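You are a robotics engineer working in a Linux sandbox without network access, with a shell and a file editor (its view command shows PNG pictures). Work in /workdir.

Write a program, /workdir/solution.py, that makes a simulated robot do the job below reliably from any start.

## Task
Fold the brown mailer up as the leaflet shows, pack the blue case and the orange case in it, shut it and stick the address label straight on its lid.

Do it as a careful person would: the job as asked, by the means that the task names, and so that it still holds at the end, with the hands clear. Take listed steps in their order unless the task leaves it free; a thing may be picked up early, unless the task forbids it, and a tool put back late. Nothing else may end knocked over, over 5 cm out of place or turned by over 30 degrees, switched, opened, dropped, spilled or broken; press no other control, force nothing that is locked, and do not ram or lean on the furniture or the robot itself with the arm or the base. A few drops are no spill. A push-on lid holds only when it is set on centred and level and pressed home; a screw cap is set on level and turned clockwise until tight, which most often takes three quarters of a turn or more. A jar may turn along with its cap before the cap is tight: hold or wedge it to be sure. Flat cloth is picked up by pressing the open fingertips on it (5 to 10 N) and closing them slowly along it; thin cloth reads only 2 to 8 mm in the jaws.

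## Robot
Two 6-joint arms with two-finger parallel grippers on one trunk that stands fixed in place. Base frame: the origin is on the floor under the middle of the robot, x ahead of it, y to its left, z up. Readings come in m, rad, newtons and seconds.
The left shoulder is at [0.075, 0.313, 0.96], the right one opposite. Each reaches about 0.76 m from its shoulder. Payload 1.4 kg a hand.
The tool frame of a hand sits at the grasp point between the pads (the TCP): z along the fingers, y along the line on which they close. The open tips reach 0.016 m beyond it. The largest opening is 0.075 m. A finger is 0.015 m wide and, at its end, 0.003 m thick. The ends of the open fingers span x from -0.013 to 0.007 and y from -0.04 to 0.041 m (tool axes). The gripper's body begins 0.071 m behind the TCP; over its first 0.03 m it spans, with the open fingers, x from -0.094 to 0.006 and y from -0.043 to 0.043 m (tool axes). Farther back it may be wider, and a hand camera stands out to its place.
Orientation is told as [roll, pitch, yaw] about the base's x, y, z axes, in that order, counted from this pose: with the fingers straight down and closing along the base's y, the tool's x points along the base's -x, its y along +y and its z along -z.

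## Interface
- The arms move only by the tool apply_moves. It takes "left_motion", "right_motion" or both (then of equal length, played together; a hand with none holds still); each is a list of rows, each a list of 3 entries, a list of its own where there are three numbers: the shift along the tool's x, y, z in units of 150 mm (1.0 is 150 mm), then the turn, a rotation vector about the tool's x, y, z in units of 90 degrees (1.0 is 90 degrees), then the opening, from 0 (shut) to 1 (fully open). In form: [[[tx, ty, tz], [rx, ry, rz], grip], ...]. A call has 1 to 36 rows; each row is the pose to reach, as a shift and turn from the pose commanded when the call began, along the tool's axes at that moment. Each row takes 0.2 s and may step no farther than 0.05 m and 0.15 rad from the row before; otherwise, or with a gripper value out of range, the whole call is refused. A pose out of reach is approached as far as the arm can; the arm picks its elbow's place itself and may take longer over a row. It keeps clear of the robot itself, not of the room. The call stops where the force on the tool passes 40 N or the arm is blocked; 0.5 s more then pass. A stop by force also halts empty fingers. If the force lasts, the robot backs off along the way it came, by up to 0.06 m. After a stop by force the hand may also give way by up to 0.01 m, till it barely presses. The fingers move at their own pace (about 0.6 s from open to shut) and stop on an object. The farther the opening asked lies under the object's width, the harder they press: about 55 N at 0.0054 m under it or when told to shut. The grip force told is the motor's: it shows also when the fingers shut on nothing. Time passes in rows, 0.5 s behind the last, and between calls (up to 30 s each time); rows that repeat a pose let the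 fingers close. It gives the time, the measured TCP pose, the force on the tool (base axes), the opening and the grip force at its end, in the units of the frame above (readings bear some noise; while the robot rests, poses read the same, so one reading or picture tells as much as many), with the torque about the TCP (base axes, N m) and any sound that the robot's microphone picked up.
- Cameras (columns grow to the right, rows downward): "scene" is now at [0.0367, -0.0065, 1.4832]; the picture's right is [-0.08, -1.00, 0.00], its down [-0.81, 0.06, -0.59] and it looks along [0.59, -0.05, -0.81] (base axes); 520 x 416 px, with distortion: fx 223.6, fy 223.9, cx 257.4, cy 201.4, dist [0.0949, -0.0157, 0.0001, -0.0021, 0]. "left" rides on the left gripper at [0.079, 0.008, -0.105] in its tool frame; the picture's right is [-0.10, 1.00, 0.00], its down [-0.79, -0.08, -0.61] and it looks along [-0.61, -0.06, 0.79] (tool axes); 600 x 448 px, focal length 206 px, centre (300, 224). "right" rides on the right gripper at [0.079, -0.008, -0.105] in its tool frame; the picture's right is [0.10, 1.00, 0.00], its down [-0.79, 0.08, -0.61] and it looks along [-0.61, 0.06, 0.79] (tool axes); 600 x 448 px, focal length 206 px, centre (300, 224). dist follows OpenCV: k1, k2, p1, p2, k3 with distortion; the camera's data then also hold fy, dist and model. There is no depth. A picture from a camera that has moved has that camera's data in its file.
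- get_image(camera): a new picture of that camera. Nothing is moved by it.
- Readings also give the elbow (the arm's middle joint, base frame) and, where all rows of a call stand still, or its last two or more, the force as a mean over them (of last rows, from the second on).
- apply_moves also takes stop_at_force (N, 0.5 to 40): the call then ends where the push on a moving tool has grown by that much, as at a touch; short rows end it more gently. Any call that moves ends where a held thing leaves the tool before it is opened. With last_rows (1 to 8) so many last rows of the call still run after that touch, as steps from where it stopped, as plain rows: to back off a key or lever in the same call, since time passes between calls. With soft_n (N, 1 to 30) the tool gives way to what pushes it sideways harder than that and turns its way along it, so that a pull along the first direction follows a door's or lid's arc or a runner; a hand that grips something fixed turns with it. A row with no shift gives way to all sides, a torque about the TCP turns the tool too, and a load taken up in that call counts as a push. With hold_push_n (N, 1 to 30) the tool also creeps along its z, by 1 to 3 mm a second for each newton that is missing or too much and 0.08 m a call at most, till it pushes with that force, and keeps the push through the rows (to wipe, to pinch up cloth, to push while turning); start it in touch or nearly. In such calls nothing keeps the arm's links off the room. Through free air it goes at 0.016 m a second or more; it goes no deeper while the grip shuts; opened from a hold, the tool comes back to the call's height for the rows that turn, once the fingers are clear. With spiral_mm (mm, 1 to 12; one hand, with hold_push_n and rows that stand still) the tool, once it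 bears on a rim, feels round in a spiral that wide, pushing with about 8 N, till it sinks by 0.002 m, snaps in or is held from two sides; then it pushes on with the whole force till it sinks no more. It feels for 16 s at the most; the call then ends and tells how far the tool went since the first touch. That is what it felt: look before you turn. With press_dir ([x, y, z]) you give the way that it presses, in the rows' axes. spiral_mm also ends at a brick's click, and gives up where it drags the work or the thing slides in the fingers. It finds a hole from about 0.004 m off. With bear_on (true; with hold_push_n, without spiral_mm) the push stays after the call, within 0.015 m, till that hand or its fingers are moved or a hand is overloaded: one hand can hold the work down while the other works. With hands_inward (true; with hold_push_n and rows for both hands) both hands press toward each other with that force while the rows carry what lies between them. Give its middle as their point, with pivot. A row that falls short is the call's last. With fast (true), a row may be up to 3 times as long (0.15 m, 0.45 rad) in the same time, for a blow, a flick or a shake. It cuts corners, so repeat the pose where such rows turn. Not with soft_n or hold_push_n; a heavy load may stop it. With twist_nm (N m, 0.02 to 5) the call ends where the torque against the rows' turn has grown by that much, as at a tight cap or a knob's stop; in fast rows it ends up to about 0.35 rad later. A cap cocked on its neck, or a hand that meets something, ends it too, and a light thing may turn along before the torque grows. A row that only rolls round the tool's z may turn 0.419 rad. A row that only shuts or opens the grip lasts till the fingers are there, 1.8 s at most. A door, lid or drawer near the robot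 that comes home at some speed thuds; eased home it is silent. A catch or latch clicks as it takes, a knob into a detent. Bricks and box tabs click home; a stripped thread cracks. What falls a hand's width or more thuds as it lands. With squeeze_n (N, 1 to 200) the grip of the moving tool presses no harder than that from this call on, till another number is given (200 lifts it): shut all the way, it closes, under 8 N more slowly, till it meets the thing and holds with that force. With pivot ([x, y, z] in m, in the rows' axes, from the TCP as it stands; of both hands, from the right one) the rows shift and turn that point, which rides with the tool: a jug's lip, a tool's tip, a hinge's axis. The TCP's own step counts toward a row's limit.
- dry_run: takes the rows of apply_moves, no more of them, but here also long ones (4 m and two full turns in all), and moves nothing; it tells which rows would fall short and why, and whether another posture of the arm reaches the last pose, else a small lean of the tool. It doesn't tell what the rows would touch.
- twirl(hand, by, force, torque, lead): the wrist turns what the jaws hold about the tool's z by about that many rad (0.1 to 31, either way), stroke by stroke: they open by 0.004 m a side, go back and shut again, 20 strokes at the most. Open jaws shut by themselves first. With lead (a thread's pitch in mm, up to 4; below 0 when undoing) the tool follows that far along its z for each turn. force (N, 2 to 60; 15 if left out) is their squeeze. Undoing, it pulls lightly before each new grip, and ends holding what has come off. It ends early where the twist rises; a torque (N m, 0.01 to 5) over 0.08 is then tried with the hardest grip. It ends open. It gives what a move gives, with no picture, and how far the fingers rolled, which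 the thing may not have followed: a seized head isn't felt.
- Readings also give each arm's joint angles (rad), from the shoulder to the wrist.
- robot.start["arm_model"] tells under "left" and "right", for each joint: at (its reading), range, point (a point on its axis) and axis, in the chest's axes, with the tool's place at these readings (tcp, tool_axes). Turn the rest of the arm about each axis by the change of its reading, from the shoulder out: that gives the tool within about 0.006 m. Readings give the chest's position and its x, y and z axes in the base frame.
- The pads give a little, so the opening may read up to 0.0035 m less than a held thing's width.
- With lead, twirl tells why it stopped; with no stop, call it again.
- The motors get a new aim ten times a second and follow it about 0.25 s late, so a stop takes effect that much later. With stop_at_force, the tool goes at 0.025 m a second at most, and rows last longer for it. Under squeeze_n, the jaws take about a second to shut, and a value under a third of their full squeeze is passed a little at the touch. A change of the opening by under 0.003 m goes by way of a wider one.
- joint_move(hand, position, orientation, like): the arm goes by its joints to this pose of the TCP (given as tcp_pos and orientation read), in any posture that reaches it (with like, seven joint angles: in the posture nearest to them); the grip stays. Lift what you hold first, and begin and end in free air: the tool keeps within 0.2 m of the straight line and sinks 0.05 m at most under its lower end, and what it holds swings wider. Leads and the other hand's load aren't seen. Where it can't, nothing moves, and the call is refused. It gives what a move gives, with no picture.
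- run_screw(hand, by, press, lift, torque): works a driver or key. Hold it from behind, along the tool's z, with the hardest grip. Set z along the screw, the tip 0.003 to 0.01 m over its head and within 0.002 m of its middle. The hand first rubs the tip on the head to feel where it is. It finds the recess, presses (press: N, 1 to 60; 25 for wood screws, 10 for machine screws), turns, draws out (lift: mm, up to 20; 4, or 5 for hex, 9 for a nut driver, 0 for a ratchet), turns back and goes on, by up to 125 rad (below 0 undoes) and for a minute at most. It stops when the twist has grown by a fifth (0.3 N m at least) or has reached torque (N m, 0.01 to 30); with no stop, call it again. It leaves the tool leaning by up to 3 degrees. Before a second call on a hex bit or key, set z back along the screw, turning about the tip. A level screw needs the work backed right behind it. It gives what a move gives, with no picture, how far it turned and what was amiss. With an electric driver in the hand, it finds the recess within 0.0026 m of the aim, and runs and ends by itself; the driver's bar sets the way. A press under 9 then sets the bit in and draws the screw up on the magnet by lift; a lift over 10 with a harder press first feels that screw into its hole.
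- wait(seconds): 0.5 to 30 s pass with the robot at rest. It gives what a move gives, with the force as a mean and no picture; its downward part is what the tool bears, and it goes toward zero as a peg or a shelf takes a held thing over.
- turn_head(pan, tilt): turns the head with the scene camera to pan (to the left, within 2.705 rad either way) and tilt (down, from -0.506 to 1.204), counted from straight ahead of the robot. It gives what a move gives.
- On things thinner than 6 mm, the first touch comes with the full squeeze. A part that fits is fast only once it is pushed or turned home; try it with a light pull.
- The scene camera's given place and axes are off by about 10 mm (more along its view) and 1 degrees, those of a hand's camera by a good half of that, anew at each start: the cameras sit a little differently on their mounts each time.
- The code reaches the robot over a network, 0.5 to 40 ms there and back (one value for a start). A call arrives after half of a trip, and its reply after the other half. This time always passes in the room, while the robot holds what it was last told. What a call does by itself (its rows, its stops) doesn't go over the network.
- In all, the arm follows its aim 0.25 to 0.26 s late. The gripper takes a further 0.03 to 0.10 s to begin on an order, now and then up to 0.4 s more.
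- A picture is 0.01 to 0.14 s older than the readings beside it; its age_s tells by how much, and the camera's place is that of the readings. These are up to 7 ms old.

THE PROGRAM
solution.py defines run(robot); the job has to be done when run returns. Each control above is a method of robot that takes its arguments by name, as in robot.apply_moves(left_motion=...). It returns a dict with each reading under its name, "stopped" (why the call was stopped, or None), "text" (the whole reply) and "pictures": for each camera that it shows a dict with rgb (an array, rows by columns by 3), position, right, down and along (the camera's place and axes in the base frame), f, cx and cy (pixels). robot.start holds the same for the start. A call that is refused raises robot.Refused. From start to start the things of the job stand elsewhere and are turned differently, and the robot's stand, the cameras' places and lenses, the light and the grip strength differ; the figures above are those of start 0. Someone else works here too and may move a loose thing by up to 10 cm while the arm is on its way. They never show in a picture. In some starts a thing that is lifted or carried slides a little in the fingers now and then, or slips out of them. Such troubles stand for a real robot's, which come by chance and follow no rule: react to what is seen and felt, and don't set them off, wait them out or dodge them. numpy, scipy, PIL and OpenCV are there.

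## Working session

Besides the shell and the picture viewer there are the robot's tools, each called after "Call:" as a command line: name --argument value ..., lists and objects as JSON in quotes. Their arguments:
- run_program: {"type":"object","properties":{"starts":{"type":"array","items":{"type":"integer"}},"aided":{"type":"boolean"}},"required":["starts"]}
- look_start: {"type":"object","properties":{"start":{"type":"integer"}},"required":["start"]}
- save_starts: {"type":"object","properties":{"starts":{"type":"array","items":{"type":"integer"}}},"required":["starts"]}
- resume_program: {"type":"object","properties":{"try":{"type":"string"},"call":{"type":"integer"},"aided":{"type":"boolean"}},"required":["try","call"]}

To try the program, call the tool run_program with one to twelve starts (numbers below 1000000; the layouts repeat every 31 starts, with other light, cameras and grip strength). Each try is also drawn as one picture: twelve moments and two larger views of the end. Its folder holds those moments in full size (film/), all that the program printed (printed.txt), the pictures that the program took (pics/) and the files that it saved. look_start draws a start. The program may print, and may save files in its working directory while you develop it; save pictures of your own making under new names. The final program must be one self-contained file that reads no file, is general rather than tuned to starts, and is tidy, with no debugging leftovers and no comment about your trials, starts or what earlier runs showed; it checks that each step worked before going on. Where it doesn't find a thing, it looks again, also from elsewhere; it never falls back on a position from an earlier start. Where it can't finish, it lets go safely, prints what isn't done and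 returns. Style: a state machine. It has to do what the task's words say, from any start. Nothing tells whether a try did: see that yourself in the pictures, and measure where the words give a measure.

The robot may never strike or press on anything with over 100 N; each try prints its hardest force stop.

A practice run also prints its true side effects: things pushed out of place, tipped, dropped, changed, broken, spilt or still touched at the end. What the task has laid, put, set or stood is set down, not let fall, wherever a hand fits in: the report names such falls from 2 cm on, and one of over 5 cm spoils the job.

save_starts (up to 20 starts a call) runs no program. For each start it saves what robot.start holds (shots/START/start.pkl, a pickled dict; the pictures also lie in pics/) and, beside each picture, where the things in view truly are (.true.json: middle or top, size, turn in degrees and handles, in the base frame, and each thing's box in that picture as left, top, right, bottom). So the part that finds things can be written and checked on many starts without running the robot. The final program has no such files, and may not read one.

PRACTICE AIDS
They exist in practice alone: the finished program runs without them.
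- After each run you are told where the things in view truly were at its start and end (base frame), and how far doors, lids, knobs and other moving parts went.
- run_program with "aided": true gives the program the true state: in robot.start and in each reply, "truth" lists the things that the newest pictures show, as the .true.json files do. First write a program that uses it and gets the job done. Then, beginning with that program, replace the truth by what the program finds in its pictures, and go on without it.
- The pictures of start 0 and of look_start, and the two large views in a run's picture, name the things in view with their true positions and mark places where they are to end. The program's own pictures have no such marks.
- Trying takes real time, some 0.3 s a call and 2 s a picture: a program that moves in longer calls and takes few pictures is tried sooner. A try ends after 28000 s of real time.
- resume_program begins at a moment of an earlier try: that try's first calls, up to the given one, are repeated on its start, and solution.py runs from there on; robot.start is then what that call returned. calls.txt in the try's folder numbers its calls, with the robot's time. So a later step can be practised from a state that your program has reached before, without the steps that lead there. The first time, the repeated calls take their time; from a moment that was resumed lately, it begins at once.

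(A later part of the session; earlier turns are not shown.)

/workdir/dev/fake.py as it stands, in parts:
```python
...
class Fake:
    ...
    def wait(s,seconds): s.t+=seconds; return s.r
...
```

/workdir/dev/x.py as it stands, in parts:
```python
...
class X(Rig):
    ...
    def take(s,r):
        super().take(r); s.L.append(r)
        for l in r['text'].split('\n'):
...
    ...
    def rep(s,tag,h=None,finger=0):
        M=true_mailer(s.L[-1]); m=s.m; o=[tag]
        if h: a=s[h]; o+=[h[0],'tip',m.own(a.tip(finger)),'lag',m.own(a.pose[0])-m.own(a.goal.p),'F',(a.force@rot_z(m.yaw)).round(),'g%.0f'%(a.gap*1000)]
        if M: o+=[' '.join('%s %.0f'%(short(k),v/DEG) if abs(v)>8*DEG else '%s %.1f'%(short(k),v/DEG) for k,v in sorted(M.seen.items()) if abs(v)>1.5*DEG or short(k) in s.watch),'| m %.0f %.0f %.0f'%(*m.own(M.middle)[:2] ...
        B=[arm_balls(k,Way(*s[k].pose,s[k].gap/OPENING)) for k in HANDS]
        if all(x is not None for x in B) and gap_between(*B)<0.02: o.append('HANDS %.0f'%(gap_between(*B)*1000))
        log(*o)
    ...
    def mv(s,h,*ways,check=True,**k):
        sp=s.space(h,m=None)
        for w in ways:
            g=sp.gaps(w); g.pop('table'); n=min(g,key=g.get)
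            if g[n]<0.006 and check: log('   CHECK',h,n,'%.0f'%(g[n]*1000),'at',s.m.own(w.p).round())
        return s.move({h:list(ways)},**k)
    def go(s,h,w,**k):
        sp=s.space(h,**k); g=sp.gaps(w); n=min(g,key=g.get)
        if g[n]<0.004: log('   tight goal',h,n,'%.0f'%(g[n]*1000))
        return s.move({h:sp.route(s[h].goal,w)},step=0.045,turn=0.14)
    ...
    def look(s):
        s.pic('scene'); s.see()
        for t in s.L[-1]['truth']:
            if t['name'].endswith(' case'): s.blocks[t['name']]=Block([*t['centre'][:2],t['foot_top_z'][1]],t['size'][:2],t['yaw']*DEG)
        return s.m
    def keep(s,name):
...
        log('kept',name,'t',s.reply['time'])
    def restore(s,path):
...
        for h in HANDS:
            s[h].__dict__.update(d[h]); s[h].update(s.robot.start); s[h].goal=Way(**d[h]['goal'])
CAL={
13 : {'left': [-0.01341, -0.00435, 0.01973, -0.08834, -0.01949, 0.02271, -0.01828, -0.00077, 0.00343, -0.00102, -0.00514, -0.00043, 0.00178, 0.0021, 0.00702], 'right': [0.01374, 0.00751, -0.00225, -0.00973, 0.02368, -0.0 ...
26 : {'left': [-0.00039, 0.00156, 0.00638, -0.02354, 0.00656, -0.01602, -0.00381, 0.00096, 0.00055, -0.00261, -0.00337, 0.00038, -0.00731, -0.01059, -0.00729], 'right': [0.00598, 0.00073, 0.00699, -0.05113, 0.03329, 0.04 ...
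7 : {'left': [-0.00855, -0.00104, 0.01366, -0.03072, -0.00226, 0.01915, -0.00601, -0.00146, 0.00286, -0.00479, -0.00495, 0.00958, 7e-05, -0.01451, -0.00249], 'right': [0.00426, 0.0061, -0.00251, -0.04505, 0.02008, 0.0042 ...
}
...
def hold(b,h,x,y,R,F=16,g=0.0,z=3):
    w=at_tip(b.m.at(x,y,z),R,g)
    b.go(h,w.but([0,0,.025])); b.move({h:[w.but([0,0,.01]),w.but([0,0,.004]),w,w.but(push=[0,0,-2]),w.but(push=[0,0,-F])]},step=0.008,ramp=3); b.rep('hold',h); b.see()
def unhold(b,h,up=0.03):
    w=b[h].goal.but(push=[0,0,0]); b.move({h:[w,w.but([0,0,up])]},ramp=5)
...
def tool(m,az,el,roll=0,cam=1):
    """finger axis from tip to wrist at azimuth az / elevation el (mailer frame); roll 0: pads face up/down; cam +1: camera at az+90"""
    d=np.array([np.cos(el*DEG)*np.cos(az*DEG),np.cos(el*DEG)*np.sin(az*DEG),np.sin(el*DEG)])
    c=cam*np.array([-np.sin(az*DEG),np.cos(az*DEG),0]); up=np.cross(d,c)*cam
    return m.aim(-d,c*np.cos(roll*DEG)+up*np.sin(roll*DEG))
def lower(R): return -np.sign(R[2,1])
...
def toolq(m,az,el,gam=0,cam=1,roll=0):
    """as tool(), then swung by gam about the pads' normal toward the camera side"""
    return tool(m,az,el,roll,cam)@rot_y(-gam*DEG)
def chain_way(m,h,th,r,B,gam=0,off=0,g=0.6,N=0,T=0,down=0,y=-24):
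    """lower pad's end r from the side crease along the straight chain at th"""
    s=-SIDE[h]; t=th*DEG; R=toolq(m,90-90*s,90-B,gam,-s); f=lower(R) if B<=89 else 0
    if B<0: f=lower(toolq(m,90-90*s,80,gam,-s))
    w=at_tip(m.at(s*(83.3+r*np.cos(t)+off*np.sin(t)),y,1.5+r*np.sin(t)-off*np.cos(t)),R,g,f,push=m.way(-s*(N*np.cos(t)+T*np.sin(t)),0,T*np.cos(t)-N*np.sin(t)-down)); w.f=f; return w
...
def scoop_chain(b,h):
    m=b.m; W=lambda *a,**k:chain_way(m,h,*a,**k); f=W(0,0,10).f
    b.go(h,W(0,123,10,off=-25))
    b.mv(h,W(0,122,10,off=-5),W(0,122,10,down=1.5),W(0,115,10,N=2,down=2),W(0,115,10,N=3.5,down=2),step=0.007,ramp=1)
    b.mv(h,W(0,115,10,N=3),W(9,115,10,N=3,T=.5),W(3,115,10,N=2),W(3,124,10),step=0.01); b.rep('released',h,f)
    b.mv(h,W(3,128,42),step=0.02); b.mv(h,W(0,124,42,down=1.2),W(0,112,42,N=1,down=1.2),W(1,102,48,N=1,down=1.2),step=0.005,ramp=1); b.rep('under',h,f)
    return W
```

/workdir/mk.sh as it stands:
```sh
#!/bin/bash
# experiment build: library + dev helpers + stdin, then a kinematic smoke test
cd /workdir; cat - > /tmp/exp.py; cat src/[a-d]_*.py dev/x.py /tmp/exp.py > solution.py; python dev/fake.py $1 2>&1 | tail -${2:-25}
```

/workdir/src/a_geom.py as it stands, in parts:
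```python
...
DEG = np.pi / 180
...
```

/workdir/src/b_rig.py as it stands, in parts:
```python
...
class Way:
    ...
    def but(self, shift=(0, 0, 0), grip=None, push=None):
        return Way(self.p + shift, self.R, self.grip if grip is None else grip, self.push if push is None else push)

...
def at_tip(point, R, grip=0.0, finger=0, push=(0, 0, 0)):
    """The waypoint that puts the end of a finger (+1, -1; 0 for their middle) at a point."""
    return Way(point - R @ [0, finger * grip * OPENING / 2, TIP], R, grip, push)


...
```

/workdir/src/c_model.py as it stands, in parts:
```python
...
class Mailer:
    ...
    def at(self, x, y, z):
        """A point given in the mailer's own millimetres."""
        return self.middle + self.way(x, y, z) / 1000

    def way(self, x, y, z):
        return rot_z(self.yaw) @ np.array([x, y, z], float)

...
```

```bash
cd /workdir; cat dev/x.py; cat /tmp/exp.py
```

```text
# ---- dev helpers
import pickle
np.set_printoptions(precision=1,suppress=True,linewidth=220)
LOG=open('log.txt','a')
def log(*a): print(*a,file=LOG,flush=True)
def true_mailer(r):
    f={}; m=None
    for t in r.get('truth',[]):
        if 'now' in t and 'mailer' in t['name']:
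            n=t['name'][13:].replace('wall top','top').replace(' wall','').replace('lid wing','wing').replace('lid tuck flap','flap').replace('tuck ','').replace('lid flap','flap'); f[n]=t['now']*DEG
        if t['name']=='brown mailer': m=t
    if m is None: return None
    M=Mailer(m['centre'][0],m['centre'][1],m['yaw']*DEG,f); M.z=m['centre'][2]-0.741; M.tilt=m['tilt']; M.seen=f; return M
short=lambda n:''.join(w[0] for w in n.split()) if ' ' in n else n
class X(Rig):
    def __init__(s,robot,cal=None):
        super().__init__(robot); s.L=[robot.start]; s.m=None
        if cal:
            for h in HANDS:
                x=np.array(cal[h]); a=s[h]; a.offsets,a.shift,a.mount_p,a.mount_R=x[:6],x[6:9],x[9:12],rot(x[12:15]); a.resync(a.goal.grip)
    def take(s,r):
        super().take(r); s.L.append(r)
        for l in r['text'].split('\n'):
            if l and (':' not in l or any(k in l for k in('reach','sound','heard','click','stop'))) and 'so far' not in l: log('   >>',l[:230])
    def pic(s,c):
        r=s.robot.get_image(camera=c); s.L.append(r); return r['pictures'][c]
    def see(s):
        M=true_mailer(s.L[-1])
        if s.m is not None: M.folds=s.m.folds|M.seen
        s.m=M; return s.m
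    def rep(s,tag,h=None,finger=0):
        M=true_mailer(s.L[-1]); m=s.m; o=[tag]
        if h: a=s[h]; o+=[h[0],'tip',m.own(a.tip(finger)),'lag',m.own(a.pose[0])-m.own(a.goal.p),'F',(a.force@rot_z(m.yaw)).round(),'g%.0f'%(a.gap*1000)]
        if M: o+=[' '.join('%s %.0f'%(short(k),v/DEG) if abs(v)>8*DEG else '%s %.1f'%(short(k),v/DEG) for k,v in sorted(M.seen.items()) if abs(v)>1.5*DEG or short(k) in s.watch),'| m %.0f %.0f %.0f'%(*m.own(M.middle)[:2],wrap(M.yaw-m.yaw)/DEG),'z%.0f t%d'%(M.z*1000,M.tilt) if M.tilt or M.z>0.0015 else '']
        B=[arm_balls(k,Way(*s[k].pose,s[k].gap/OPENING)) for k in HANDS]
        if all(x is not None for x in B) and gap_between(*B)<0.02: o.append('HANDS %.0f'%(gap_between(*B)*1000))
        log(*o)
    watch=()
    blocks={}
    def space(s,h,m='now',but=()):
        return Space(s[h],{k:v for k,v in s.blocks.items() if k not in but},s.m if m=='now' else m,Way(*s[OTHER[h]].pose,s[OTHER[h]].goal.grip))
    def mv(s,h,*ways,check=True,**k):
        sp=s.space(h,m=None)
        for w in ways:
            g=sp.gaps(w); g.pop('table'); n=min(g,key=g.get)
            if g[n]<0.006 and check: log('   CHECK',h,n,'%.0f'%(g[n]*1000),'at',s.m.own(w.p).round())
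        return s.move({h:list(ways)},**k)
    def go(s,h,w,**k):
        sp=s.space(h,**k); g=sp.gaps(w); n=min(g,key=g.get)
        if g[n]<0.004: log('   tight goal',h,n,'%.0f'%(g[n]*1000))
        return s.move({h:sp.route(s[h].goal,w)},step=0.045,turn=0.14)
    def travel(s,goals):
        for h,w in goals.items(): s.go(h,w)
    def park(s,*hs):
        s.travel({h:PARK[h] for h in hs or HANDS})
    def look(s):
        s.pic('scene'); s.see()
        for t in s.L[-1]['truth']:
            if t['name'].endswith(' case'): s.blocks[t['name']]=Block([*t['centre'][:2],t['foot_top_z'][1]],t['size'][:2],t['yaw']*DEG)
        return s.m
    def keep(s,name):
        pickle.dump({h:s[h].__dict__|{'goal':s[h].goal.__dict__} for h in HANDS}|{'blocks':{k:v.__dict__ for k,v in s.blocks.items()},'m':(s.m.x,s.m.y,s.m.yaw,s.m.folds)},open(name+'.pkl','wb'))
        log('kept',name,'t',s.reply['time'])
    def restore(s,path):
        d=pickle.load(open(path,'rb')); s.m=Mailer(*d['m']); s.L.append(s.robot.start); s.blocks={k:Block(**v) for k,v in d['blocks'].items()}
        for h in HANDS:
            s[h].__dict__.update(d[h]); s[h].update(s.robot.start); s[h].goal=Way(**d[h]['goal'])
CAL={
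13 : {'left': [-0.01341, -0.00435, 0.01973, -0.08834, -0.01949, 0.02271, -0.01828, -0.00077, 0.00343, -0.00102, -0.00514, -0.00043, 0.00178, 0.0021, 0.00702], 'right': [0.01374, 0.00751, -0.00225, -0.00973, 0.02368, -0.03102, -0.0014, -0.00084, 0.00358, 0.00233, -0.00568, -0.0125, -0.00222, -0.00245, 0.00243]} ,
26 : {'left': [-0.00039, 0.00156, 0.00638, -0.02354, 0.00656, -0.01602, -0.00381, 0.00096, 0.00055, -0.00261, -0.00337, 0.00038, -0.00731, -0.01059, -0.00729], 'right': [0.00598, 0.00073, 0.00699, -0.05113, 0.03329, 0.0428, -0.01007, 0.00103, 0.00346, -0.00158, 0.00299, 0.0092, 3e-05, -0.00954, -0.01232]} ,
7 : {'left': [-0.00855, -0.00104, 0.01366, -0.03072, -0.00226, 0.01915, -0.00601, -0.00146, 0.00286, -0.00479, -0.00495, 0.00958, 7e-05, -0.01451, -0.00249], 'right': [0.00426, 0.0061, -0.00251, -0.04505, 0.02008, 0.00428, -0.01015, -6e-05, 0.00068, -0.01244, 0.00529, 0.0188, 0.00578, -0.0007, 0.00324]} ,
}

def lean(beta,toward):
    """finger direction when the wrist leans by beta (deg) toward an azimuth (deg)"""
    return [-np.sin(beta*DEG)*np.cos(toward*DEG),-np.sin(beta*DEG)*np.sin(toward*DEG),-np.cos(beta*DEG)]
def drag(b,to,pts=None,R=None,F=6):
    m=b.see(); a=wrap(to[2]*DEG-m.yaw); mid=Mailer(0,0,m.yaw+a/2)
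    pts=pts or {h:mid.own(mid.middle+[0,0.088*SIDE[h],0])[:2] for h in HANDS}
    R=R or {h:aim(lean(25,SIDE[h]*125),[-1,0,0]) for h in HANDS}
    at=lambda h,k,z=3:Mailer(m.x+(to[0]-m.x)*k,m.y+(to[1]-m.y)*k,m.yaw+a*k).at(*pts[h],z)
    W=lambda h,k,z=3,F=0,mu=0:at_tip(at(h,k,z),R[h],0,push=mu*F*unit(at(h,k+.01)-at(h,k))-F*EZ)
    b.travel({h:W(h,0,70) for h in HANDS}); b.move({h:[W(h,0,8),W(h,0,3,F)] for h in HANDS},step=0.015)
    n=int(max(np.linalg.norm(at(h,1)-at(h,0)) for h in HANDS)/0.012)+1
    b.move({h:[W(h,k,3,F,0.62) for k in np.linspace(0,1.04,n+1)] for h in HANDS},rest=1)
    b.move({h:[W(h,1.04,3,F),W(h,1.04),W(h,1.04,70)] for h in HANDS}); m=b.see(); log('dragged',to,m.x,m.y,m.yaw/DEG)
def hold(b,h,x,y,R,F=16,g=0.0,z=3):
    w=at_tip(b.m.at(x,y,z),R,g)
    b.go(h,w.but([0,0,.025])); b.move({h:[w.but([0,0,.01]),w.but([0,0,.004]),w,w.but(push=[0,0,-2]),w.but(push=[0,0,-F])]},step=0.008,ramp=3); b.rep('hold',h); b.see()
def unhold(b,h,up=0.03):
    w=b[h].goal.but(push=[0,0,0]); b.move({h:[w,w.but([0,0,up])]},ramp=5)
def ear_way(m,h,wall,th,ph,r,psi,gam,g,off=0,y=74,N=0,T=0,down=0):
    """outer pad's end at r along the ear (off below its middle plane); tool plane at psi"""
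    s=-SIDE[h]; k=1 if wall=='back' else -1; ear='%s %s ear'%(h,wall)
    Re,t=m.folded({wall:th*DEG,ear:ph*DEG}).frames()[ear]; Rp=m.folded({wall:th*DEG,ear:psi*DEG}).frames()[ear][0]
    c,n=np.cos(gam*DEG),np.sin(gam*DEG); R=Rp@aim([-s*c,-k*n,0],[s*n,-k*c,0]); f=-np.sign(R[:,1]@Rp[:,2])
    w=at_tip(Re@(np.array([s*(80+r),k*y,1.5-off])/1000)+t,R,g,f,push=Re@[-s*N,0,T]-down*EZ); w.f=f; return w
def tool(m,az,el,roll=0,cam=1):
    """finger axis from tip to wrist at azimuth az / elevation el (mailer frame); roll 0: pads face up/down; cam +1: camera at az+90"""
    d=np.array([np.cos(el*DEG)*np.cos(az*DEG),np.cos(el*DEG)*np.sin(az*DEG),np.sin(el*DEG)])
    c=cam*np.array([-np.sin(az*DEG),np.cos(az*DEG),0]); up=np.cross(d,c)*cam
    return m.aim(-d,c*np.cos(roll*DEG)+up*np.sin(roll*DEG))
def lower(R): return -np.sign(R[2,1])
def wall_pt(m,wall,x,r,th,off=0):
    k=1 if wall=='back' else -1; t=th*DEG; off=off+1.5
    return m.at(x,k*(49.4+r*np.cos(t)+off*np.sin(t)),1.5+r*np.sin(t)-off*np.cos(t))
def scoop_ear(b,h,wall,az=0,cam=-1):
    """lift an ear by friction, then slide the lower finger in under it and under the wall's end"""
    m=b.m; s=-SIDE[h]; k=1 if wall=='back' else -1; A=lambda a:a if s>0 else 180-a; cam=cam*s
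    def W(th,r,B,off=0,N=0,down=0,y=72,T=0,g=.6,a=0):
        t=th*DEG; R=tool(m,A(a*k),90-B,0,cam)
        return at_tip(m.at(s*(80+r*np.cos(t)+off*np.sin(t)),k*y,1.5+r*np.sin(t)-off*np.cos(t)),R,g,lower(R),push=m.way(s*(-N*np.cos(t)-T*np.sin(t)),0,T*np.cos(t)-N*np.sin(t)-down))
    mv=lambda *w,**k: b.move({h:list(w)},**k); f=lower(W(0,0,8).R)
    b.travel({h:W(0,54,8,-40)}); N=5
    for top in (18,24,36):
        mv(W(0,54,8,-6),W(0,54,8,0,down=2),W(0,44,8,0,N=2,down=3),W(0,44,8,0,N=N,down=3),step=0.01)
        mv(*[W(th,44,8,1,N=N,T=0.05*min(th,12+0.5*(th-12))) for th in (top/3,top*2/3,top)],rest=1); b.rep('ear up',h,f)
        mv(W(12,44,8,1,N=N-1),W(12,56,8),W(0,56,8,-12)); b.rep('  released',h,f)
    mv(W(5,56,40),W(0,54,40,down=2),W(0,38,45,down=2,N=1,y=74),step=0.01); b.rep('under ear',h,f)
    mv(W(0,25,52,down=2,N=1,y=80,g=.6,a=az/2),W(0,10,56,down=2,N=2,y=88,g=.6,a=az),step=0.01); b.rep('under ear',h,f)
    mv(W(0,-12,56,down=2,N=5,y=90,g=.6,a=az),step=0.008); b.rep('under wall',h,f)
def wall_way(m,wall,x,r,th,R,g,off=0,F=0,down=0):
    k=1 if wall=='back' else -1; t=th*DEG
    return at_tip(wall_pt(m,wall,x,r,th,off),R,g,lower(R) if g else 0,push=m.way(0,-k*F*np.sin(t),F*np.cos(t)-down))
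def stiffness(h,w):
    p,R,points,axes=chain(h,joints_for(h,w.p,w.R)); J=np.cross(axes,p+R[:,2]*TIP-points)
    return np.linalg.inv(J.T@(J/STIFFNESS[:,None]))
def stroke(b,h,ways,frames,limit=8,gain=0.7,tag=None,every=1,extra=None,finger=0):
    extra=np.zeros(3) if extra is None else extra
    for i,(w,Q) in enumerate(zip(ways,frames)):
        b.move({h:w.but(push=w.push+Q@extra)},step=0.015)
        a=b[h]; err=w.p+w.R[:,2]*TIP-a.pose[0]-a.pose[1][:,2]*TIP
        extra=extra+gain*Q.T@stiffness(h,w)@err; extra*=min(1,limit/np.linalg.norm(extra))
        if tag and (i%every==0 or i==len(ways)-1): b.rep('%s %s f%s'%(tag,i,Q.T@w.push+extra),h,finger)
    return extra
def edge_way(m,h,wall,th,r,B,x,g,off=0,N=0,T=0,down=0,cam=None):
    """lower pad's end r from a wall's crease, off outside its middle plane; the hand leans B away from the crease"""
    k=1 if wall=='back' else -1; t=th*DEG; R=m.aim(lean(B,90*k),[-1,0,0] if cam is None else cam); f=np.sign(R[:,1]@m.way(0,k,-0.001)) if g else 0
    w=at_tip(m.at(x,k*(49.4+r*np.cos(t)+off*np.sin(t)),1.5+r*np.sin(t)-off*np.cos(t)),R,g,f,push=m.way(0,-k*(N*np.cos(t)+T*np.sin(t)),T*np.cos(t)-N*np.sin(t)-down)); w.f=f; return w
def scoop_flap(b,h,x=0):
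    m=b.m; W=lambda z,r,B,g=.6,**k: edge_way(m,h,'back',0,r,B,x,g,-z,**k); f=W(0,0,8).f; mv=lambda *w,**k: b.move({h:list(w)},**k)
    b.travel({h:W(30,209,8)})
    mv(W(6,209,8),W(0,209,8,down=2),W(0,198.6,8,N=2,down=3),W(0,198.6,8,N=4,down=3),step=0.01); b.rep('in',h,f)
    mv(W(10,198,8,N=4,T=.3),W(24,197,8,N=4,T=.6),rest=1); b.rep('up',h,f)
    mv(W(10,198,8,N=3),W(8,210,8)); b.rep('released',h,f)
    mv(W(5,212,42),W(0,208,42,down=2),W(0,190,45,down=2,N=1.5),W(0,180,48,down=2,N=2),step=0.01); b.rep('under',h,f)
def on_panel(m,name,x,y,z=1.5):
    R,t=m.frames()[name]; return R@np.array([x,y,z])/1000+t,R
def flap_way(m,th,r,B,g=.6,x=-40,off=0,N=0,T=0,down=0,front=0,lid=None):
    M=m.folded({'back':th*DEG,'lid':(min(th,12) if lid is None else lid)*DEG}); p,Q=on_panel(M,'flap',x,49.4+r,1.5-off)
    c=m.at(0,-49.4,1.5); F=rot(m.way(front*DEG,0,0)); p=c+F@(p-c); Q=F@Q
    R=m.aim(lean(B,90),[-1,0,0]); f=np.sign(R[:,1]@m.way(0,1,-0.001))
    w=at_tip(p,R,g,f,push=Q@[0,-N,T]-down*EZ); w.f=f; return w

ROOM13={'switches':Block([0.59,0.65,0.83],[0.08,0.52],0),'chart':Block([0.755,0.66,1.0],[0.09,0.46],0),'leaflet':Block([0.82,-0.02,1.0],[0.06,0.36],0),'feeder':Block([0.559,-0.33,0.815],[0.12,0.118],-79*DEG)}
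def move_case(b,name,x,y,yaw):
    h='left'; c=b.blocks[name]; sp=b.space(h,but=[name]); best=None
    for flip in (0,np.pi):
      for end in (yaw*DEG,yaw*DEG+np.pi):
        for tilt,side in [(t,s) for t in (0,-12,12,-24,24,-36,36) for s in (0,-9,9)]:
            W=[at_tip(np.array([*p,TABLE+0.004+abs(tilt)*1e-4+abs(side)*4e-4]),rot_z(a+flip+np.pi/2)@DOWN@rot_x(side*DEG)@rot_y(tilt*DEG),0.85) for p,a in((c.top[:2],c.yaw),((x,y),end))]
            g=min(min(sp.gap(w.but([0,0,z]),['table','front','floor']) for z in(0,0.04)) for w in W)
            sc=min(g,0.02)-abs(tilt)*1e-4-abs(side)*5e-4-abs(wrap(end-c.yaw))*1e-3
            if best is None or sc>best[0]: best=sc,(tilt,side),W
    log(name,best[:2]); a,z=best[2]
    b.go(h,a.but([0,0,0.05])); b.move({h:a},step=0.02); b.move({h:a.but(grip=0)},rest=1,squeeze_n=20); log('gap',b[h].gap)
    b.move({h:[a.but([0,0,0.03],0)]+sp.line(a.but([0,0,0.03],0),z.but([0,0,0.03],0))+[z.but([0,0,0.008],0),z.but(grip=0)]},step=0.025,rest=1)
    b.move({h:[z,z.but([0,0,0.001]),z.but([0,0,0.06])]},squeeze_n=200); b.blocks[name]=Block([x,y,0.757],c.size,yaw*DEG)
SPOTS=[(x*s,y) for s in(1,-1) for x,y in((110,0),(110,30),(110,-30),(170,0),(100,-75),(55,-75),(100,75),(50,130),(50,175),(95,160),(40,222),(55,0))]+[(0,-70),(0,222),(0,150)]
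def slide_step(b,to,F=6):
    m=b.m; a=wrap(to.yaw-m.yaw); mid=lambda k:Mailer(m.x+(to.x-m.x)*k,m.y+(to.y-m.y)*k,m.yaw+a*k)
    R={h:aim(lean(20,SIDE[h]*135),[-1,0,0]) for h in HANDS}
    W=lambda h,p,k,z=3,F=0,mu=0:at_tip(mid(k).at(*p,z),R[h],0,push=mu*F*unit(mid(k+.01).at(*p,0)-mid(k).at(*p,0)+1e-9)-F*EZ)
    ok={h:[p for p in SPOTS if all(Space(b[h],b.blocks).gap(W(h,p,k),['table'])>0.012 and mid(k).at(*p,0)[0]>0.33 for k in(0,.5,1))] for h in HANDS}
    pairs=sorted(((p,q) for p in ok['left'] for q in ok['right']),key=lambda pq:-min(min((mid(k).at(*pq[0],0)-mid(k).at(*pq[1],0))[1] for k in(0,1)),0.3))
    p,q=pairs[0]; pts={'left':p,'right':q}
    for h in HANDS: b.go(h,W(h,pts[h],0,45))
    b.move({h:[W(h,pts[h],0,8),W(h,pts[h],0,3,F)] for h in HANDS},step=0.015)
    n=int(max(np.linalg.norm(mid(1).at(*pts[h],0)-mid(0).at(*pts[h],0)) for h in HANDS)/0.012)+1
    b.move({h:[W(h,pts[h],k,3,F,0.62) for k in np.linspace(0,1,n+1)] for h in HANDS},rest=1)
    lag={h:(b[h].tip()-mid(1).at(*pts[h],3))*1000 for h in HANDS}
    b.move({h:[W(h,pts[h],1,3,F),W(h,pts[h],1),W(h,pts[h],1,45)] for h in HANDS}); m=b.see(); log('slid',pts,'to %.3f %.3f %.0f got %.3f %.3f %.0f'%(to.x,to.y,to.yaw/DEG,m.x,m.y,m.yaw/DEG),lag)
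def slide(b,x,y,yaw):
    goal=Mailer(x,y,yaw*DEG); c=goal.at(0,40,0)
    for _ in range(7):
        m=b.m; a=wrap(goal.yaw-m.yaw)
        if abs(a)<3*DEG and np.hypot(m.x-x,m.y-y)<0.01: return
        a=m.yaw+a/np.ceil(abs(a)/(50*DEG)+1e-9); p=c-rot_z(a)@[0,0.04,0]
        slide_step(b,Mailer(p[0],p[1],a))
FAKE=False
def lid_way(m,th,r,B,g=.6,x=0,off=0,N=0,T=0,down=0,cam=(-1,0,0),az=90):
    """finger end at flat distance r from the back crease, lid and flap bent elastically"""
    M=m.folded({'back':th*DEG,'lid':min(th*.55,9)*DEG,'flap':min(th*.17,3)*DEG}); n='back' if r<55 else 'lid' if r<151 else 'flap'
    p,Q=on_panel(M,n,x,49.4+r,1.5-off); u=unit(p-m.at(x,49.4,1.5)); v=np.cross(m.way(1,0,0),u)
    R=m.aim(lean(B,az),cam); f=np.sign(R[:,1]@m.way(0,1,-0.001)) if g else 0
    w=at_tip(p,R,g,f,push=-N*u+T*v-down*EZ); w.f=f; return w
def toolq(m,az,el,gam=0,cam=1,roll=0):
    """as tool(), then swung by gam about the pads' normal toward the camera side"""
    return tool(m,az,el,roll,cam)@rot_y(-gam*DEG)
def chain_way(m,h,th,r,B,gam=0,off=0,g=0.6,N=0,T=0,down=0,y=-24):
    """lower pad's end r from the side crease along the straight chain at th"""
    s=-SIDE[h]; t=th*DEG; R=toolq(m,90-90*s,90-B,gam,-s); f=lower(R) if B<=89 else 0
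    if B<0: f=lower(toolq(m,90-90*s,80,gam,-s))
    w=at_tip(m.at(s*(83.3+r*np.cos(t)+off*np.sin(t)),y,1.5+r*np.sin(t)-off*np.cos(t)),R,g,f,push=m.way(-s*(N*np.cos(t)+T*np.sin(t)),0,T*np.cos(t)-N*np.sin(t)-down)); w.f=f; return w
def front_way(m,th,r,el,gam=30,x=20,off=0,g=0.3,T=0,N=0,down=0,az=-90):
    t=th*DEG; R=toolq(m,az,el,gam,1); f=lower(toolq(m,az,45,gam,1))
    w=at_tip(wall_pt(m,'front',x,r,th,off-1.5),R,g,f,push=m.way(0,N*np.cos(t)+T*np.sin(t),T*np.cos(t)-N*np.sin(t)-down)); w.f=f; return w

def scoop_chain(b,h):
    m=b.m; W=lambda *a,**k:chain_way(m,h,*a,**k); f=W(0,0,10).f
    b.go(h,W(0,123,10,off=-25))
    b.mv(h,W(0,122,10,off=-5),W(0,122,10,down=1.5),W(0,115,10,N=2,down=2),W(0,115,10,N=3.5,down=2),step=0.007,ramp=1)
    b.mv(h,W(0,115,10,N=3),W(9,115,10,N=3,T=.5),W(3,115,10,N=2),W(3,124,10),step=0.01); b.rep('released',h,f)
    b.mv(h,W(3,128,42),step=0.02); b.mv(h,W(0,124,42,down=1.2),W(0,112,42,N=1,down=1.2),W(1,102,48,N=1,down=1.2),step=0.005,ramp=1); b.rep('under',h,f)
    return W
def run(robot):
    b=X(robot,CAL[13]); b.blocks=dict(ROOM13); b.see(); b.park(); b.take(robot.turn_head(pan=0,tilt=1.0)); b.look(); b.watch=('liw','low','lwt','front')
    move_case(b,'orange case',0.325,0.35,0); b.look(); move_case(b,'blue case',0.60,0.30,90); b.look()
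    slide(b,0.43,0.04,-85); b.park(); b.look(); b.keep('base')
    hold(b,'right',40,-10,tool(b.m,-20,62,0,-1)); m=b.m
    W=scoop_chain(b,'left'); unhold(b,'right'); b.keep('under')
    b.mv('left',W(20,105,50,T=.3),step=0.015); b.rep('lifted','left',W(0,0,10).f)
    V=lambda *a,**k:front_way(m,*a,**k); f=V(0,0,45).f
    b.go('right',V(10,70,45)); b.mv('right',V(3,66,45),V(3,42,45),step=0.012); b.look(); b.rep('front in','right',f); b.m=m
    b.mv('left',W(3,105,50),W(3,130,45),W(15,130,45)); b.rep('down','right',f)
    hold(b,'left',-10,30,tool(m,170,58,0,1)); b.keep('front')
```

View /workdir/start0/pics/000_scene.png

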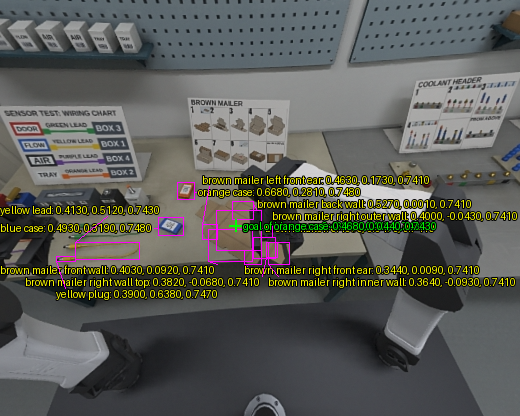

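```bash
cd /workdir; ls my; ls runs/044_start13 runs/044_start13/film; cat runs/044_start13/calls.txt | cut -c1-150; cat runs/044_start13/printed.txt | tail -30 | cut -c1-300; cat dev/base0.py dev/opt.py dev/view.py dev/show.py dev/fake.py
```

```text
a.png
b.png
cal_13.pkl
cal_26.pkl
cal_7.pkl
fit_008_start13.pkl
fit_008_start26.pkl
fit_008_start7.pkl
mosaic.png
scenes0.png
scenes1.png
scenes2.png
scenes3.png
runs/044_start13:
base.pkl
calls.txt
film
film.png
front.pkl
log.txt
pics
printed.txt
solution.py
under.pkl

runs/044_start13/film:
00_0s.png
01_7s.png
02_21s.png
03_22s.png
04_38s.png
05_45s.png
06_57s.png
07_64s.png
08_77s.png
09_83s.png
10_93s.png
11_99s.png
1 2.8 s apply_moves
2 5.8 s apply_moves
3 6.9 s turn_head
4 6.9 s get_image
5 11.4 s apply_moves
6 12.6 s apply_moves
7 14.5 s apply_moves
8 20.8 s apply_moves
9 22.3 s apply_moves
10 22.3 s get_image
11 30.7 s apply_moves
12 32.6 s apply_moves
13 33.7 s apply_moves
14 37.6 s apply_moves
15 43.5 s apply_moves
16 45.2 s apply_moves
17 45.2 s get_image
18 47.9 s apply_moves
19 51.2 s apply_moves
20 52.9 s apply_moves
21 55.0 s apply_moves
22 57.0 s apply_moves
23 60.2 s apply_moves
24 64.0 s apply_moves
25 64.0 s get_image
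26 68.6 s apply_moves
27 71.1 s apply_moves
28 74.7 s apply_moves
29 77.3 s apply_moves
30 79.2 s apply_moves
31 80.9 s apply_moves
32 82.8 s apply_moves
33 84.3 s apply_moves
34 85.5 s apply_moves
35 91.6 s apply_moves
36 92.9 s apply_moves
37 92.9 s get_image
38 94.0 s apply_moves
39 96.2 s apply_moves
40 98.8 s apply_moves
import numpy as np, cv2, pickle, json, time
from scipy.spatial.transform import Rotation as Rot
np.set_printoptions(precision=4,suppress=True,linewidth=200)
DOWN=np.diag([-1.,1.,-1.])
def R_of(rpy): return Rot.from_euler('xyz',rpy).as_matrix()@DOWN
def rpy_of(R): return Rot.from_matrix(R@DOWN.T).as_euler('xyz')
def rv(R): return Rot.from_matrix(R).as_rotvec()
def ex(v): return Rot.from_rotvec(v).as_matrix()
LOG=open('log.txt','a') if __name__!='base0' else None
def log(*a): print(*a,file=LOG,flush=True)
class Bot:
    def __init__(s,robot):
        s.r=robot; s.last=robot.start
        s.p={h:np.array(s.last[h+'_tcp_pos'],float) for h in('left','right')}
        s.R={h:R_of(s.last[h+'_orientation']) for h in('left','right')}
        s.g={h:1.0 for h in s.p}
        s.log=[]
    def rows(s,h,p,R,g,n):
        dp=s.R[h].T@(np.array(p)-s.p[h]); dr=rv(s.R[h].T@R)
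        return [[list(map(float,dp*k/n/0.15)),list(map(float,dr*k/n/(np.pi/2))),float(g)] for k in range(1,n+1)]
    def go(s,v=0.04,hold=0,kw={},**T):
        n=1
        for h,(p,R,g) in T.items():
            n=max(n,int(np.ceil(np.linalg.norm(np.array(p)-s.p[h])/v)),int(np.ceil(np.linalg.norm(rv(s.R[h].T@R))/0.14)))
        a={}
        for h,(p,R,g) in T.items():
            rows=s.rows(h,p,R,g,n); a[h+'_motion']=rows+[rows[-1]]*hold
        s.last=s.r.apply_moves(**a,**kw)
        for h,(p,R,g) in T.items():
            s.p[h]=np.array(p,float); s.R[h]=R; s.g[h]=g
            log(h,'cmd',s.p[h],'err',np.array(s.last[h+'_tcp_pos'])-s.p[h],'rot',rv(R_of(s.last[h+'_orientation'])@R.T),'F',s.last[h+'_wrist_force'],s.last['stopped'])
        for l in s.last['text'].split('\n'):
            if 'reach' in l or 'sound' in l or 'heard' in l: log(l)
        s.log.append(s.last)
        return s.last
    def pic(s,c):
        r=s.r.get_image(camera=c); s.log.append(r); return r['pictures'][c]
    def save(s):
        pickle.dump(s.log,open('log.pkl','wb'))
def Rx(a): c,s=np.cos(a),np.sin(a); return np.array([[1,0,0],[0,c,-s],[0,s,c]])
def Ry(a): c,s=np.cos(a),np.sin(a); return np.array([[c,0,s],[0,1,0],[-s,0,c]])
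def Rz(a): c,s=np.cos(a),np.sin(a); return np.array([[c,-s,0],[s,c,0],[0,0,1]])
SIDE={'left':1,'right':-1}
QLO=np.array([-2.583,-1.536,0.035,-1.536,0.035,-2.059]); QHI=np.array([3.019,2.059,3.054,1.536,3.107,2.059])
L1=0.264; L2=np.hypot(0.245,0.06); B2=np.arctan2(0.06,0.245)
def ik(h,p,R):
    s=SIDE[h]; W=np.array(p)-R@[0.044,0,0.1663]-[0.06,0.3*s,0.96]
    t=np.arctan2(W[1],W[0]); M=Rz(-t)@R@DOWN
    phi,al,ga=Rot.from_matrix(M).as_euler('YXZ')
    r=np.hypot(W[0],W[1])-0.02+0.074*np.sin(phi); z=W[2]+0.074*np.cos(phi)
    d=np.hypot(r,z); c=(d*d-L1*L1-L2*L2)/(2*L1*L2)
    if abs(c)>1: return None
    e=np.arccos(c); q2=np.arctan2(r,z)-np.arctan2(L2*np.sin(e),L1+L2*np.cos(e)); q3=e+B2
    return np.array([-s*t,q2,q3,phi-q2-q3+np.pi,np.pi/2+s*al,s*ga])
def ok(h,p,R,m=0.03):
    q=ik(h,p,R)
    return q is not None and (q>QLO+m).all() and (q<QHI-m).all() and q[2]>B2+0.25
def cam_R(c): return np.array([c['right'],c['down'],c['along']],float).T
def cam_K(c): return np.array([[c['f'],0,c['cx']],[0,c.get('fy',c['f']),c['cy']],[0,0,1.]])
def project(c,P):
    X=(np.asarray(P,float)-c['position'])@cam_R(c)
    x,y=X[...,0]/X[...,2],X[...,1]/X[...,2]
    if 'dist' in c:
        k1,k2,p1,p2,k3=c['dist']; r2=x*x+y*y; k=1+k1*r2+k2*r2*r2+k3*r2**3
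        x,y=x*k+2*p1*x*y+p2*(r2+2*x*x),y*k+p1*(r2+2*y*y)+2*p2*x*y
    return np.stack([x*c['f']+c['cx'],y*c.get('fy',c['f'])+c['cy']],-1)
def on_plane(c,uv,z):
    uv=np.asarray(uv,float).reshape(-1,1,2)
    n=cv2.undistortPoints(uv,cam_K(c),np.array(c.get('dist',np.zeros(5)),float)).reshape(-1,2)
    d=np.c_[n,np.ones(len(n))]@cam_R(c).T
    return c['position']+d*((z-c['position'][2])/d[:,2])[:,None]
def ortho(c,x0,x1,y0,y1,z,res):
    X,Y=np.meshgrid(np.arange(x1,x0,-res),np.arange(y1,y0,-res),indexing='ij')
    uv=project(c,np.stack([X,Y,np.full_like(X,z)],-1)).astype(np.float32)
    return cv2.remap(c['rgb'],uv[...,0],uv[...,1],cv2.INTER_CUBIC)
def angles(r):
    o={}
    for t in r.get('truth',[]):
        if 'now' in t and 'mailer' in t['name']: o[''.join(w[0] for w in t['name'].split()[2:])]=t['now']
        if t['name']=='brown mailer': o['m']=(t['centre'],t['yaw'],t['tilt'])
    return o
exec(open('/workdir/dev/view.py').read())
class A0(Arm):
    def __init__(s,h): s.hand=h; s.offsets=np.zeros(6); s.shift=np.zeros(3)
ARM={h:A0(h) for h in HANDS}
def room(e,yl,yr,xf):
    return {'switches':Block([e+0.31,yl+0.26,0.83],[0.08,0.52],0),'chart':Block([e+0.47,yl+0.3,1.0],[0.09,0.52],0),'leaflet':Block([e+0.53,yl-0.42,1.0],[0.06,0.36],0),'feeder':Block([xf,yr-0.06,0.815],[0.12,0.12],0)}
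def low(h,w,m,blocks,other=None,but=(),lim=0.012,tipfree=True):
    g=Space(ARM[h],blocks,m,other).gaps(w)
    return ' '.join('%s %.0f'%(k,v*1000) for k,v in sorted(g.items(),key=lambda a:a[1]) if v<lim and k not in but)
CASES=[(room(0.19,0.38,-0.24,0.5),0.44,-0.03),(room(0.21,0.49,-0.11,0.40),0.44,0.09),(room(0.33,0.45,-0.16,0.6),0.46,0.04)]
# offline views and clearances of planned poses
import sys,os; sys.path.insert(0,'/workdir')
exec(open('/workdir/src/a_geom.py').read()+open('/workdir/src/b_rig.py').read()+open('/workdir/src/c_model.py').read()+open('/workdir/src/d_plan.py').read())
np.set_printoptions(precision=1,suppress=True,linewidth=220)
def clear(m,h,w,other=None,lim=8):
    B=arm_balls(h,w)
    if B is None: return 'UNREACH'
    o=['jm %.2f'%joint_margin(h,w.p,w.R)]; n=2*len(FINGER_BALLS)
    part=lambda i:('tip' if FINGER_BALLS[i%len(FINGER_BALLS),2]>0.013 else 'fing%d'%(FINGER_BALLS[i%len(FINGER_BALLS),2]*1000)) if i<n else 'body' if i<n+16 else 'wrist' if i<n+20 else 'cam' if i<n+25 else 'arm'
    for name,(R,t) in m.frames().items():
        L=(B[:,:3]-t)@R; d=(np.hypot(np.maximum(polygon_distance(L,PANELS[name][3]),0),np.maximum(abs(L[:,2]-CARD/2)-CARD/2,0))-B[:,3])*1000
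        if d.min()<lim: o.append('%s:%s %.0f'%(name,part(d.argmin()),d.min()))
    d=(B[:,2]-B[:,3]-TABLE)*1000; d[:n][np.tile(FINGER_BALLS[:,2]>-0.001,2)]=99
    if d.min()<lim: o.append('table:%s %.0f'%(part(d.argmin()),d.min()))
    if other is not None:
        C=arm_balls(OTHER[h],other); o.append('other %.0f'%(gap_between(B,C)*1000) if C is not None else 'other UNREACH')
    return ', '.join(o)
def draw(m,ways,views=((0,90),(90,0),(0,0)),size=330,span=0.5):
    ims=[]
    for az,el in views:   # az: viewer's direction about the mailer, 0 = from its front
        Q=rot_z(m.yaw+az*DEG)@rot_x(-el*DEG); im=np.full((size,size,3),255,np.uint8); c=m.middle+[0,0,0.12 if el<60 else 0]; items=[]
        pr=lambda P:np.c_[((P-c)@Q)[:,0]/span*size+size/2,size/2-((P-c)@Q)[:,2]/span*size,((P-c)@Q)[:,1]]
        for name,P in m.outlines().items(): u=pr(P); items.append((u[:,2].mean(),u,None))
        for h,w in ways.items():
            B=arm_balls(h,w)
            if B is None: continue
            for u,r in zip(pr(B[:,:3]),B[:,3]): items.append((u[2],u,(r,h)))
        for _,u,k in sorted(items,key=lambda a:-a[0]):
            if k is None: cv2.fillPoly(im,[np.int32(u[:,:2]*8)],(130,180,220),cv2.LINE_AA,3); cv2.polylines(im,[np.int32(u[:,:2]*8)],True,(30,60,110),1,cv2.LINE_AA,3)
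            else: cv2.circle(im,tuple(np.int32(u[:2]*8)),int(k[0]/span*size*8),(200,120,60) if k[1]=='left' else (60,150,60),1,cv2.LINE_AA,3)
        ims.append(im)
    return np.hstack(ims)
def D(**k): return {n.replace('_',' '):v*DEG for n,v in k.items()}
_x=open('/workdir/dev/x.py').read(); exec(_x[_x.index('def lean'):])
def keepout(h,w):
    B=arm_balls(h,w)
    if B is None: return ''
    B=B[B[:,2]-B[:,3]<0.87]; d=(B[:,0]-B[:,3]).min()-0.16
    return ' KEEPOUT %.0f'%(d*1000) if d<0.01 else ''
def keep_d(h,w):
    B=arm_balls(h,w)
    if B is None: return -999
    B=B[B[:,2]-B[:,3]<0.87]; return ((B[:,0]-B[:,3]).min()-0.16)*1000 if len(B) else 999
import sys,glob,cv2,numpy as np,os
# usage: show.py runprefix [names...|last N] ; hand pictures turned upright
d=sorted(glob.glob(f'/workdir/runs/{int(sys.argv[1]):03d}_*'))[0]
fs=sorted(glob.glob(d+'/pics/*.png'))
a=sys.argv[2:]
if a[0]=='last': fs=fs[-int(a[1]):]
elif a[0]=='film': fs=sorted(glob.glob(d+'/film/*.png'))
else: fs=[f for n in a for f in fs if int(os.path.basename(f).split('_')[0])==int(n)]
ims=[]
for f in fs:
    im=cv2.imread(f)
    if 'scene' in f or 'film' in f:
        h,w=im.shape[:2]; im=cv2.resize(im[int(h*.27):int(h*.27)+int(w*.44*448/600),int(w*.28):int(w*.72)],(600,448),interpolation=cv2.INTER_CUBIC)
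    else: im=cv2.rotate(im,cv2.ROTATE_180)
    cv2.putText(im,os.path.basename(f)[:-4],(3,18),0,0.6,(0,255,0),2); ims.append(im)
n=2 if len(ims) in(2,4) else min(3,len(ims))
while len(ims)%n: ims.append(ims[0]*0)
o=np.vstack([np.hstack(ims[i:i+n]) for i in range(0,len(ims),n)])
if o.shape[1]>1500: o=cv2.resize(o,None,fx=0.8,fy=0.8,interpolation=cv2.INTER_AREA)
cv2.imwrite('/workdir/my/a.png',o)
# kinematic smoke test of solution.py: no physics
import sys,os,pickle,json,glob,re,numpy as np
from scipy.spatial.transform import Rotation as Rot
os.makedirs('/tmp/fake',exist_ok=True); os.chdir('/tmp/fake'); open('log.txt','w')
src=open('/workdir/solution.py').read(); DOWN=np.diag([-1.,1,-1])
class Fake:
    class Refused(Exception): pass
    def __init__(s):
        s.start=pickle.load(open('/workdir/shots/13/start.pkl','rb'))
        T={t['name']:t for f in glob.glob('/workdir/shots/13/pics/*.true.json') for t in json.load(open(f))['things']}
        k=re.search(r"restore\('(/[^']+)'\)",src)
        if k:
            d=pickle.load(open(k[1],'rb')); x,y,a,f=d['m']; T={'brown mailer':dict(T['brown mailer'],centre=[x,y,0.741],yaw=np.degrees(a))}
            for h in('left','right'):
                s.start[h+'_tcp_pos']=d[h]['told'][0]; s.start[h+'_orientation']=Rot.from_matrix(d[h]['told'][1]@DOWN).as_euler('xyz')
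        s.start['truth']=list(T.values()); s.r=dict(s.start,text='',stopped=None); s.t=0
    def apply_moves(s,**k):
        s.r=dict(s.r)
        for h in('left','right'):
            if h+'_motion' in k:
                rows=k[h+'_motion']; assert len(rows)<=36; t,r,g=rows[-1]; R=Rot.from_euler('xyz',s.r[h+'_orientation']).as_matrix()@DOWN
                s.r[h+'_tcp_pos']=np.array(s.r[h+'_tcp_pos'])+R@t*0.15; s.r[h+'_orientation']=Rot.from_matrix(R@Rot.from_rotvec(np.array(r)*np.pi/2).as_matrix()@DOWN).as_euler('xyz'); s.r[h+'_finger_gap']=g*0.075
        s.t+=0.2*len(rows)+0.5; return s.r
    def get_image(s,camera): return s.r
    def turn_head(s,**k): return s.r
    def wait(s,seconds): s.t+=seconds; return s.r
g={}; exec(compile(src,'/workdir/solution.py','exec'),g); g['FAKE']=True; f=Fake()
try: g['run'](f)
finally:
    for l in open('log.txt'):
        if len(sys.argv)>1 or 'tight' in l or 'CHECK' in l: print(l[:200],end='' if len(l)<=200 else '\n')
    print('fake time %.0f'%f.t)
```

```bash
cd /workdir; cat runs/044_start13/log.txt | tail -14 | cut -c1-220
python - <<'E'
s=open('/workdir/dev/x.py').read()
s=s[:s.index('def scoop_chain')]+'''def scoop_chain(b,h):
    m=b.m; W=lambda *a,**k:chain_way(m,h,*a,**k); f=W(0,0,10).f
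    b.go(h,W(0,123,10,off=-25))
    b.mv(h,W(0,122,10,off=-5),W(0,122,10,down=1.5),W(0,115,10,N=2,down=2),W(0,115,10,N=3.5,down=2),step=0.007,ramp=1)
    b.mv(h,W(0,115,10,N=3),W(9,115,10,N=3,T=.5),W(3,115,10,N=2),W(3,124,10),step=0.01); b.rep('released',h,f)
    b.mv(h,W(3,128,42),step=0.02); b.mv(h,W(0,124,42,down=1.2),W(0,112,42,N=1,down=1.2),W(0,110,45,N=2,down=1),W(2,106,58,N=2),W(2,98,58,N=2),step=0.005,ramp=1); b.rep('under',h,f)
    return W
def plate_way(m,th,r,el,gam=30,x=20,off=0,g=0.3,T=0,N=0,down=0,az=-90,y0=49.4,f=None):
    """lower pad's end under a plate that turns about the line y0"""
    t=th*DEG; R=toolq(m,az,el,gam,1); f=lower(toolq(m,az,45,gam,1)) if f is None else f
    w=at_tip(m.at(x,y0-r*np.cos(t)-off*np.sin(t),1.5+r*np.sin(t)-off*np.cos(t)),R,g,f,push=m.way(0,N*np.cos(t)+T*np.sin(t),T*np.cos(t)-N*np.sin(t)-down)); w.f=f; return w
'''
open('/workdir/dev/x.py','w').write(s)
E
./mk.sh <<'E'
def run(robot):
    b=X(robot,CAL[13]); b.restore('/workdir/runs/044_start13/base.pkl'); b.watch=('front','back')
    hold(b,'right',40,-10,tool(b.m,-20,62,0,-1)); m=b.m
    W=scoop_chain(b,'left'); f=W(0,0,10).f; b.mv('left',b['left'].goal.but(push=[0,0,0])); unhold(b,'right'); b.rep('free','left',f); b.keep('under')
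    b.mv('left',at_tip(m.at(-178,-24,55),W(0,0,55).R,.6,f,push=[0,0,.3]),step=0.012); b.rep('lifted','left',f)
    V=lambda *a,**k:plate_way(m,*a,**k); g=V(0,0,45).f
    b.go('right',V(8,175,50)); b.mv('right',V(4,172,50),V(4.5,140,50),step=0.008); b.look(); b.rep('front in','right',g); b.m=m
    b.mv('left',W(4,100,55),W(4,130,50),W(15,135,45),step=0.015); b.look(); b.rep('down','right',g); b.m=m
    hold(b,'left',-20,88,tool(m,175,62,0,1)); b.m=m; b.rep('held','right',g); b.keep('front')
    for th,el in((20,52),(40,58),(60,70),(80,85)):
        b.mv('right',V(th,138,el,T=min(th/20,1.7),N=1,off=1.5),step=0.015); b.rep('plate %d'%th,'right',g)
    b.take(robot.wait(seconds=6)); b.look(); b.rep('held','right',g); b.m=m;  b.keep('plate')
    for th,el in((60,70),(45,58),(30,52)):
        b.mv('right',V(th,138,el,off=1.5),step=0.015); b.rep('plate %d'%th,'right',g)
    b.look()
E
```

```text
blue case (0.011337217455485727, (-24, 9))
gap 0.0004
slid {'left': (-170, 0), 'right': (170, 0)} to 0.430 0.040 -85 got 0.435 0.037 -86 {'left': array([-1.3,  6. , -1.4]), 'right': array([0.2, 4. , 1.7])}
kept base t 64.0
hold r tip [ 42.1 -12.5   0.4] lag [ 1.9 -2.4 -2.5] F [ 2. -1. 19.] g0 front 0.1 | m 0 0 0 
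released l tip [-208.1  -26.5    7.5] lag [-0.8 -2.3 -0.5] F [ 0. -0. -1.] g45 front 0.1 | m 0 0 0 
under l tip [-193.8  -22.5   -0.2] lag [-7.5  1.4 -3.4] F [-1. -2.  2.] g45 front 0.1 | m 0 0 0 
kept under t 84.3
lifted l tip [-183.1  -22.3   38.5] lag [-1.   1.6  1.1] F [-0.  0. -1.] g45 front 0.1 lo 2.2 | m 11 2 1 z17 t6
   >> stopped in row 3 (right hand): the force on the tool passed its limit at 40 N (the readings are from after the stop); the commanded pose is now the measured one
front in r tip [   2.3 -116.     6.9] lag [0. 0. 0.] F [ 0. -1.  1.] g22 front 0.1 | m 0 0 0 
down r tip [  18.3 -115.1    6.8] lag [-0.1 -0.2 -0.1] F [ 0. -0.  0.] g22 front 0.1 | m 14 1 1 
hold l tip [-12.9  27.2   0.4] lag [-2.6 -2.7 -2.4] F [-0. -1. 18.] g0 front 0.1 | m 14 1 1 
kept front t 98.8
   tight goal left joints -57
fake time 32
Traceback (most recent call last):
  File "/workdir/dev/fake.py", line 28, in <module>
    try: g['run'](f)
         ~~~~~~~~^^^
  File "/workdir/solution.py", line 676, in run
    hold(b,'left',-20,88,tool(m,175,62,0,1)); b.m=m; b.rep('held','right',g); b.keep('front')
    ~~~~^^^^^^^^^^^^^^^^^^^^^^^^^^^^^^^^^^^^
  File "/workdir/solution.py", line 537, in hold
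    b.go(h,w.but([0,0,.025])); b.move({h:[w.but([0,0,.01]),w.but([0,0,.004]),w,w.but(push=[0,0,-2]),w.but(push=[0,0,-F])]},step=0.008,ramp=3); b.rep('hold',h); b.see()
    ~~~~^^^^^^^^^^^^^^^^^^^^^
  File "/workdir/solution.py", line 499, in go
    return s.move({h:sp.route(s[h].goal,w)},step=0.045,turn=0.14)
                     ~~~~~~~~^^^^^^^^^^^^^
  File "/workdir/solution.py", line 417, in route
    raise Trouble("a pose is out of the %s arm's reach" % self.hand)
Trouble: a pose is out of the left arm's reach
```

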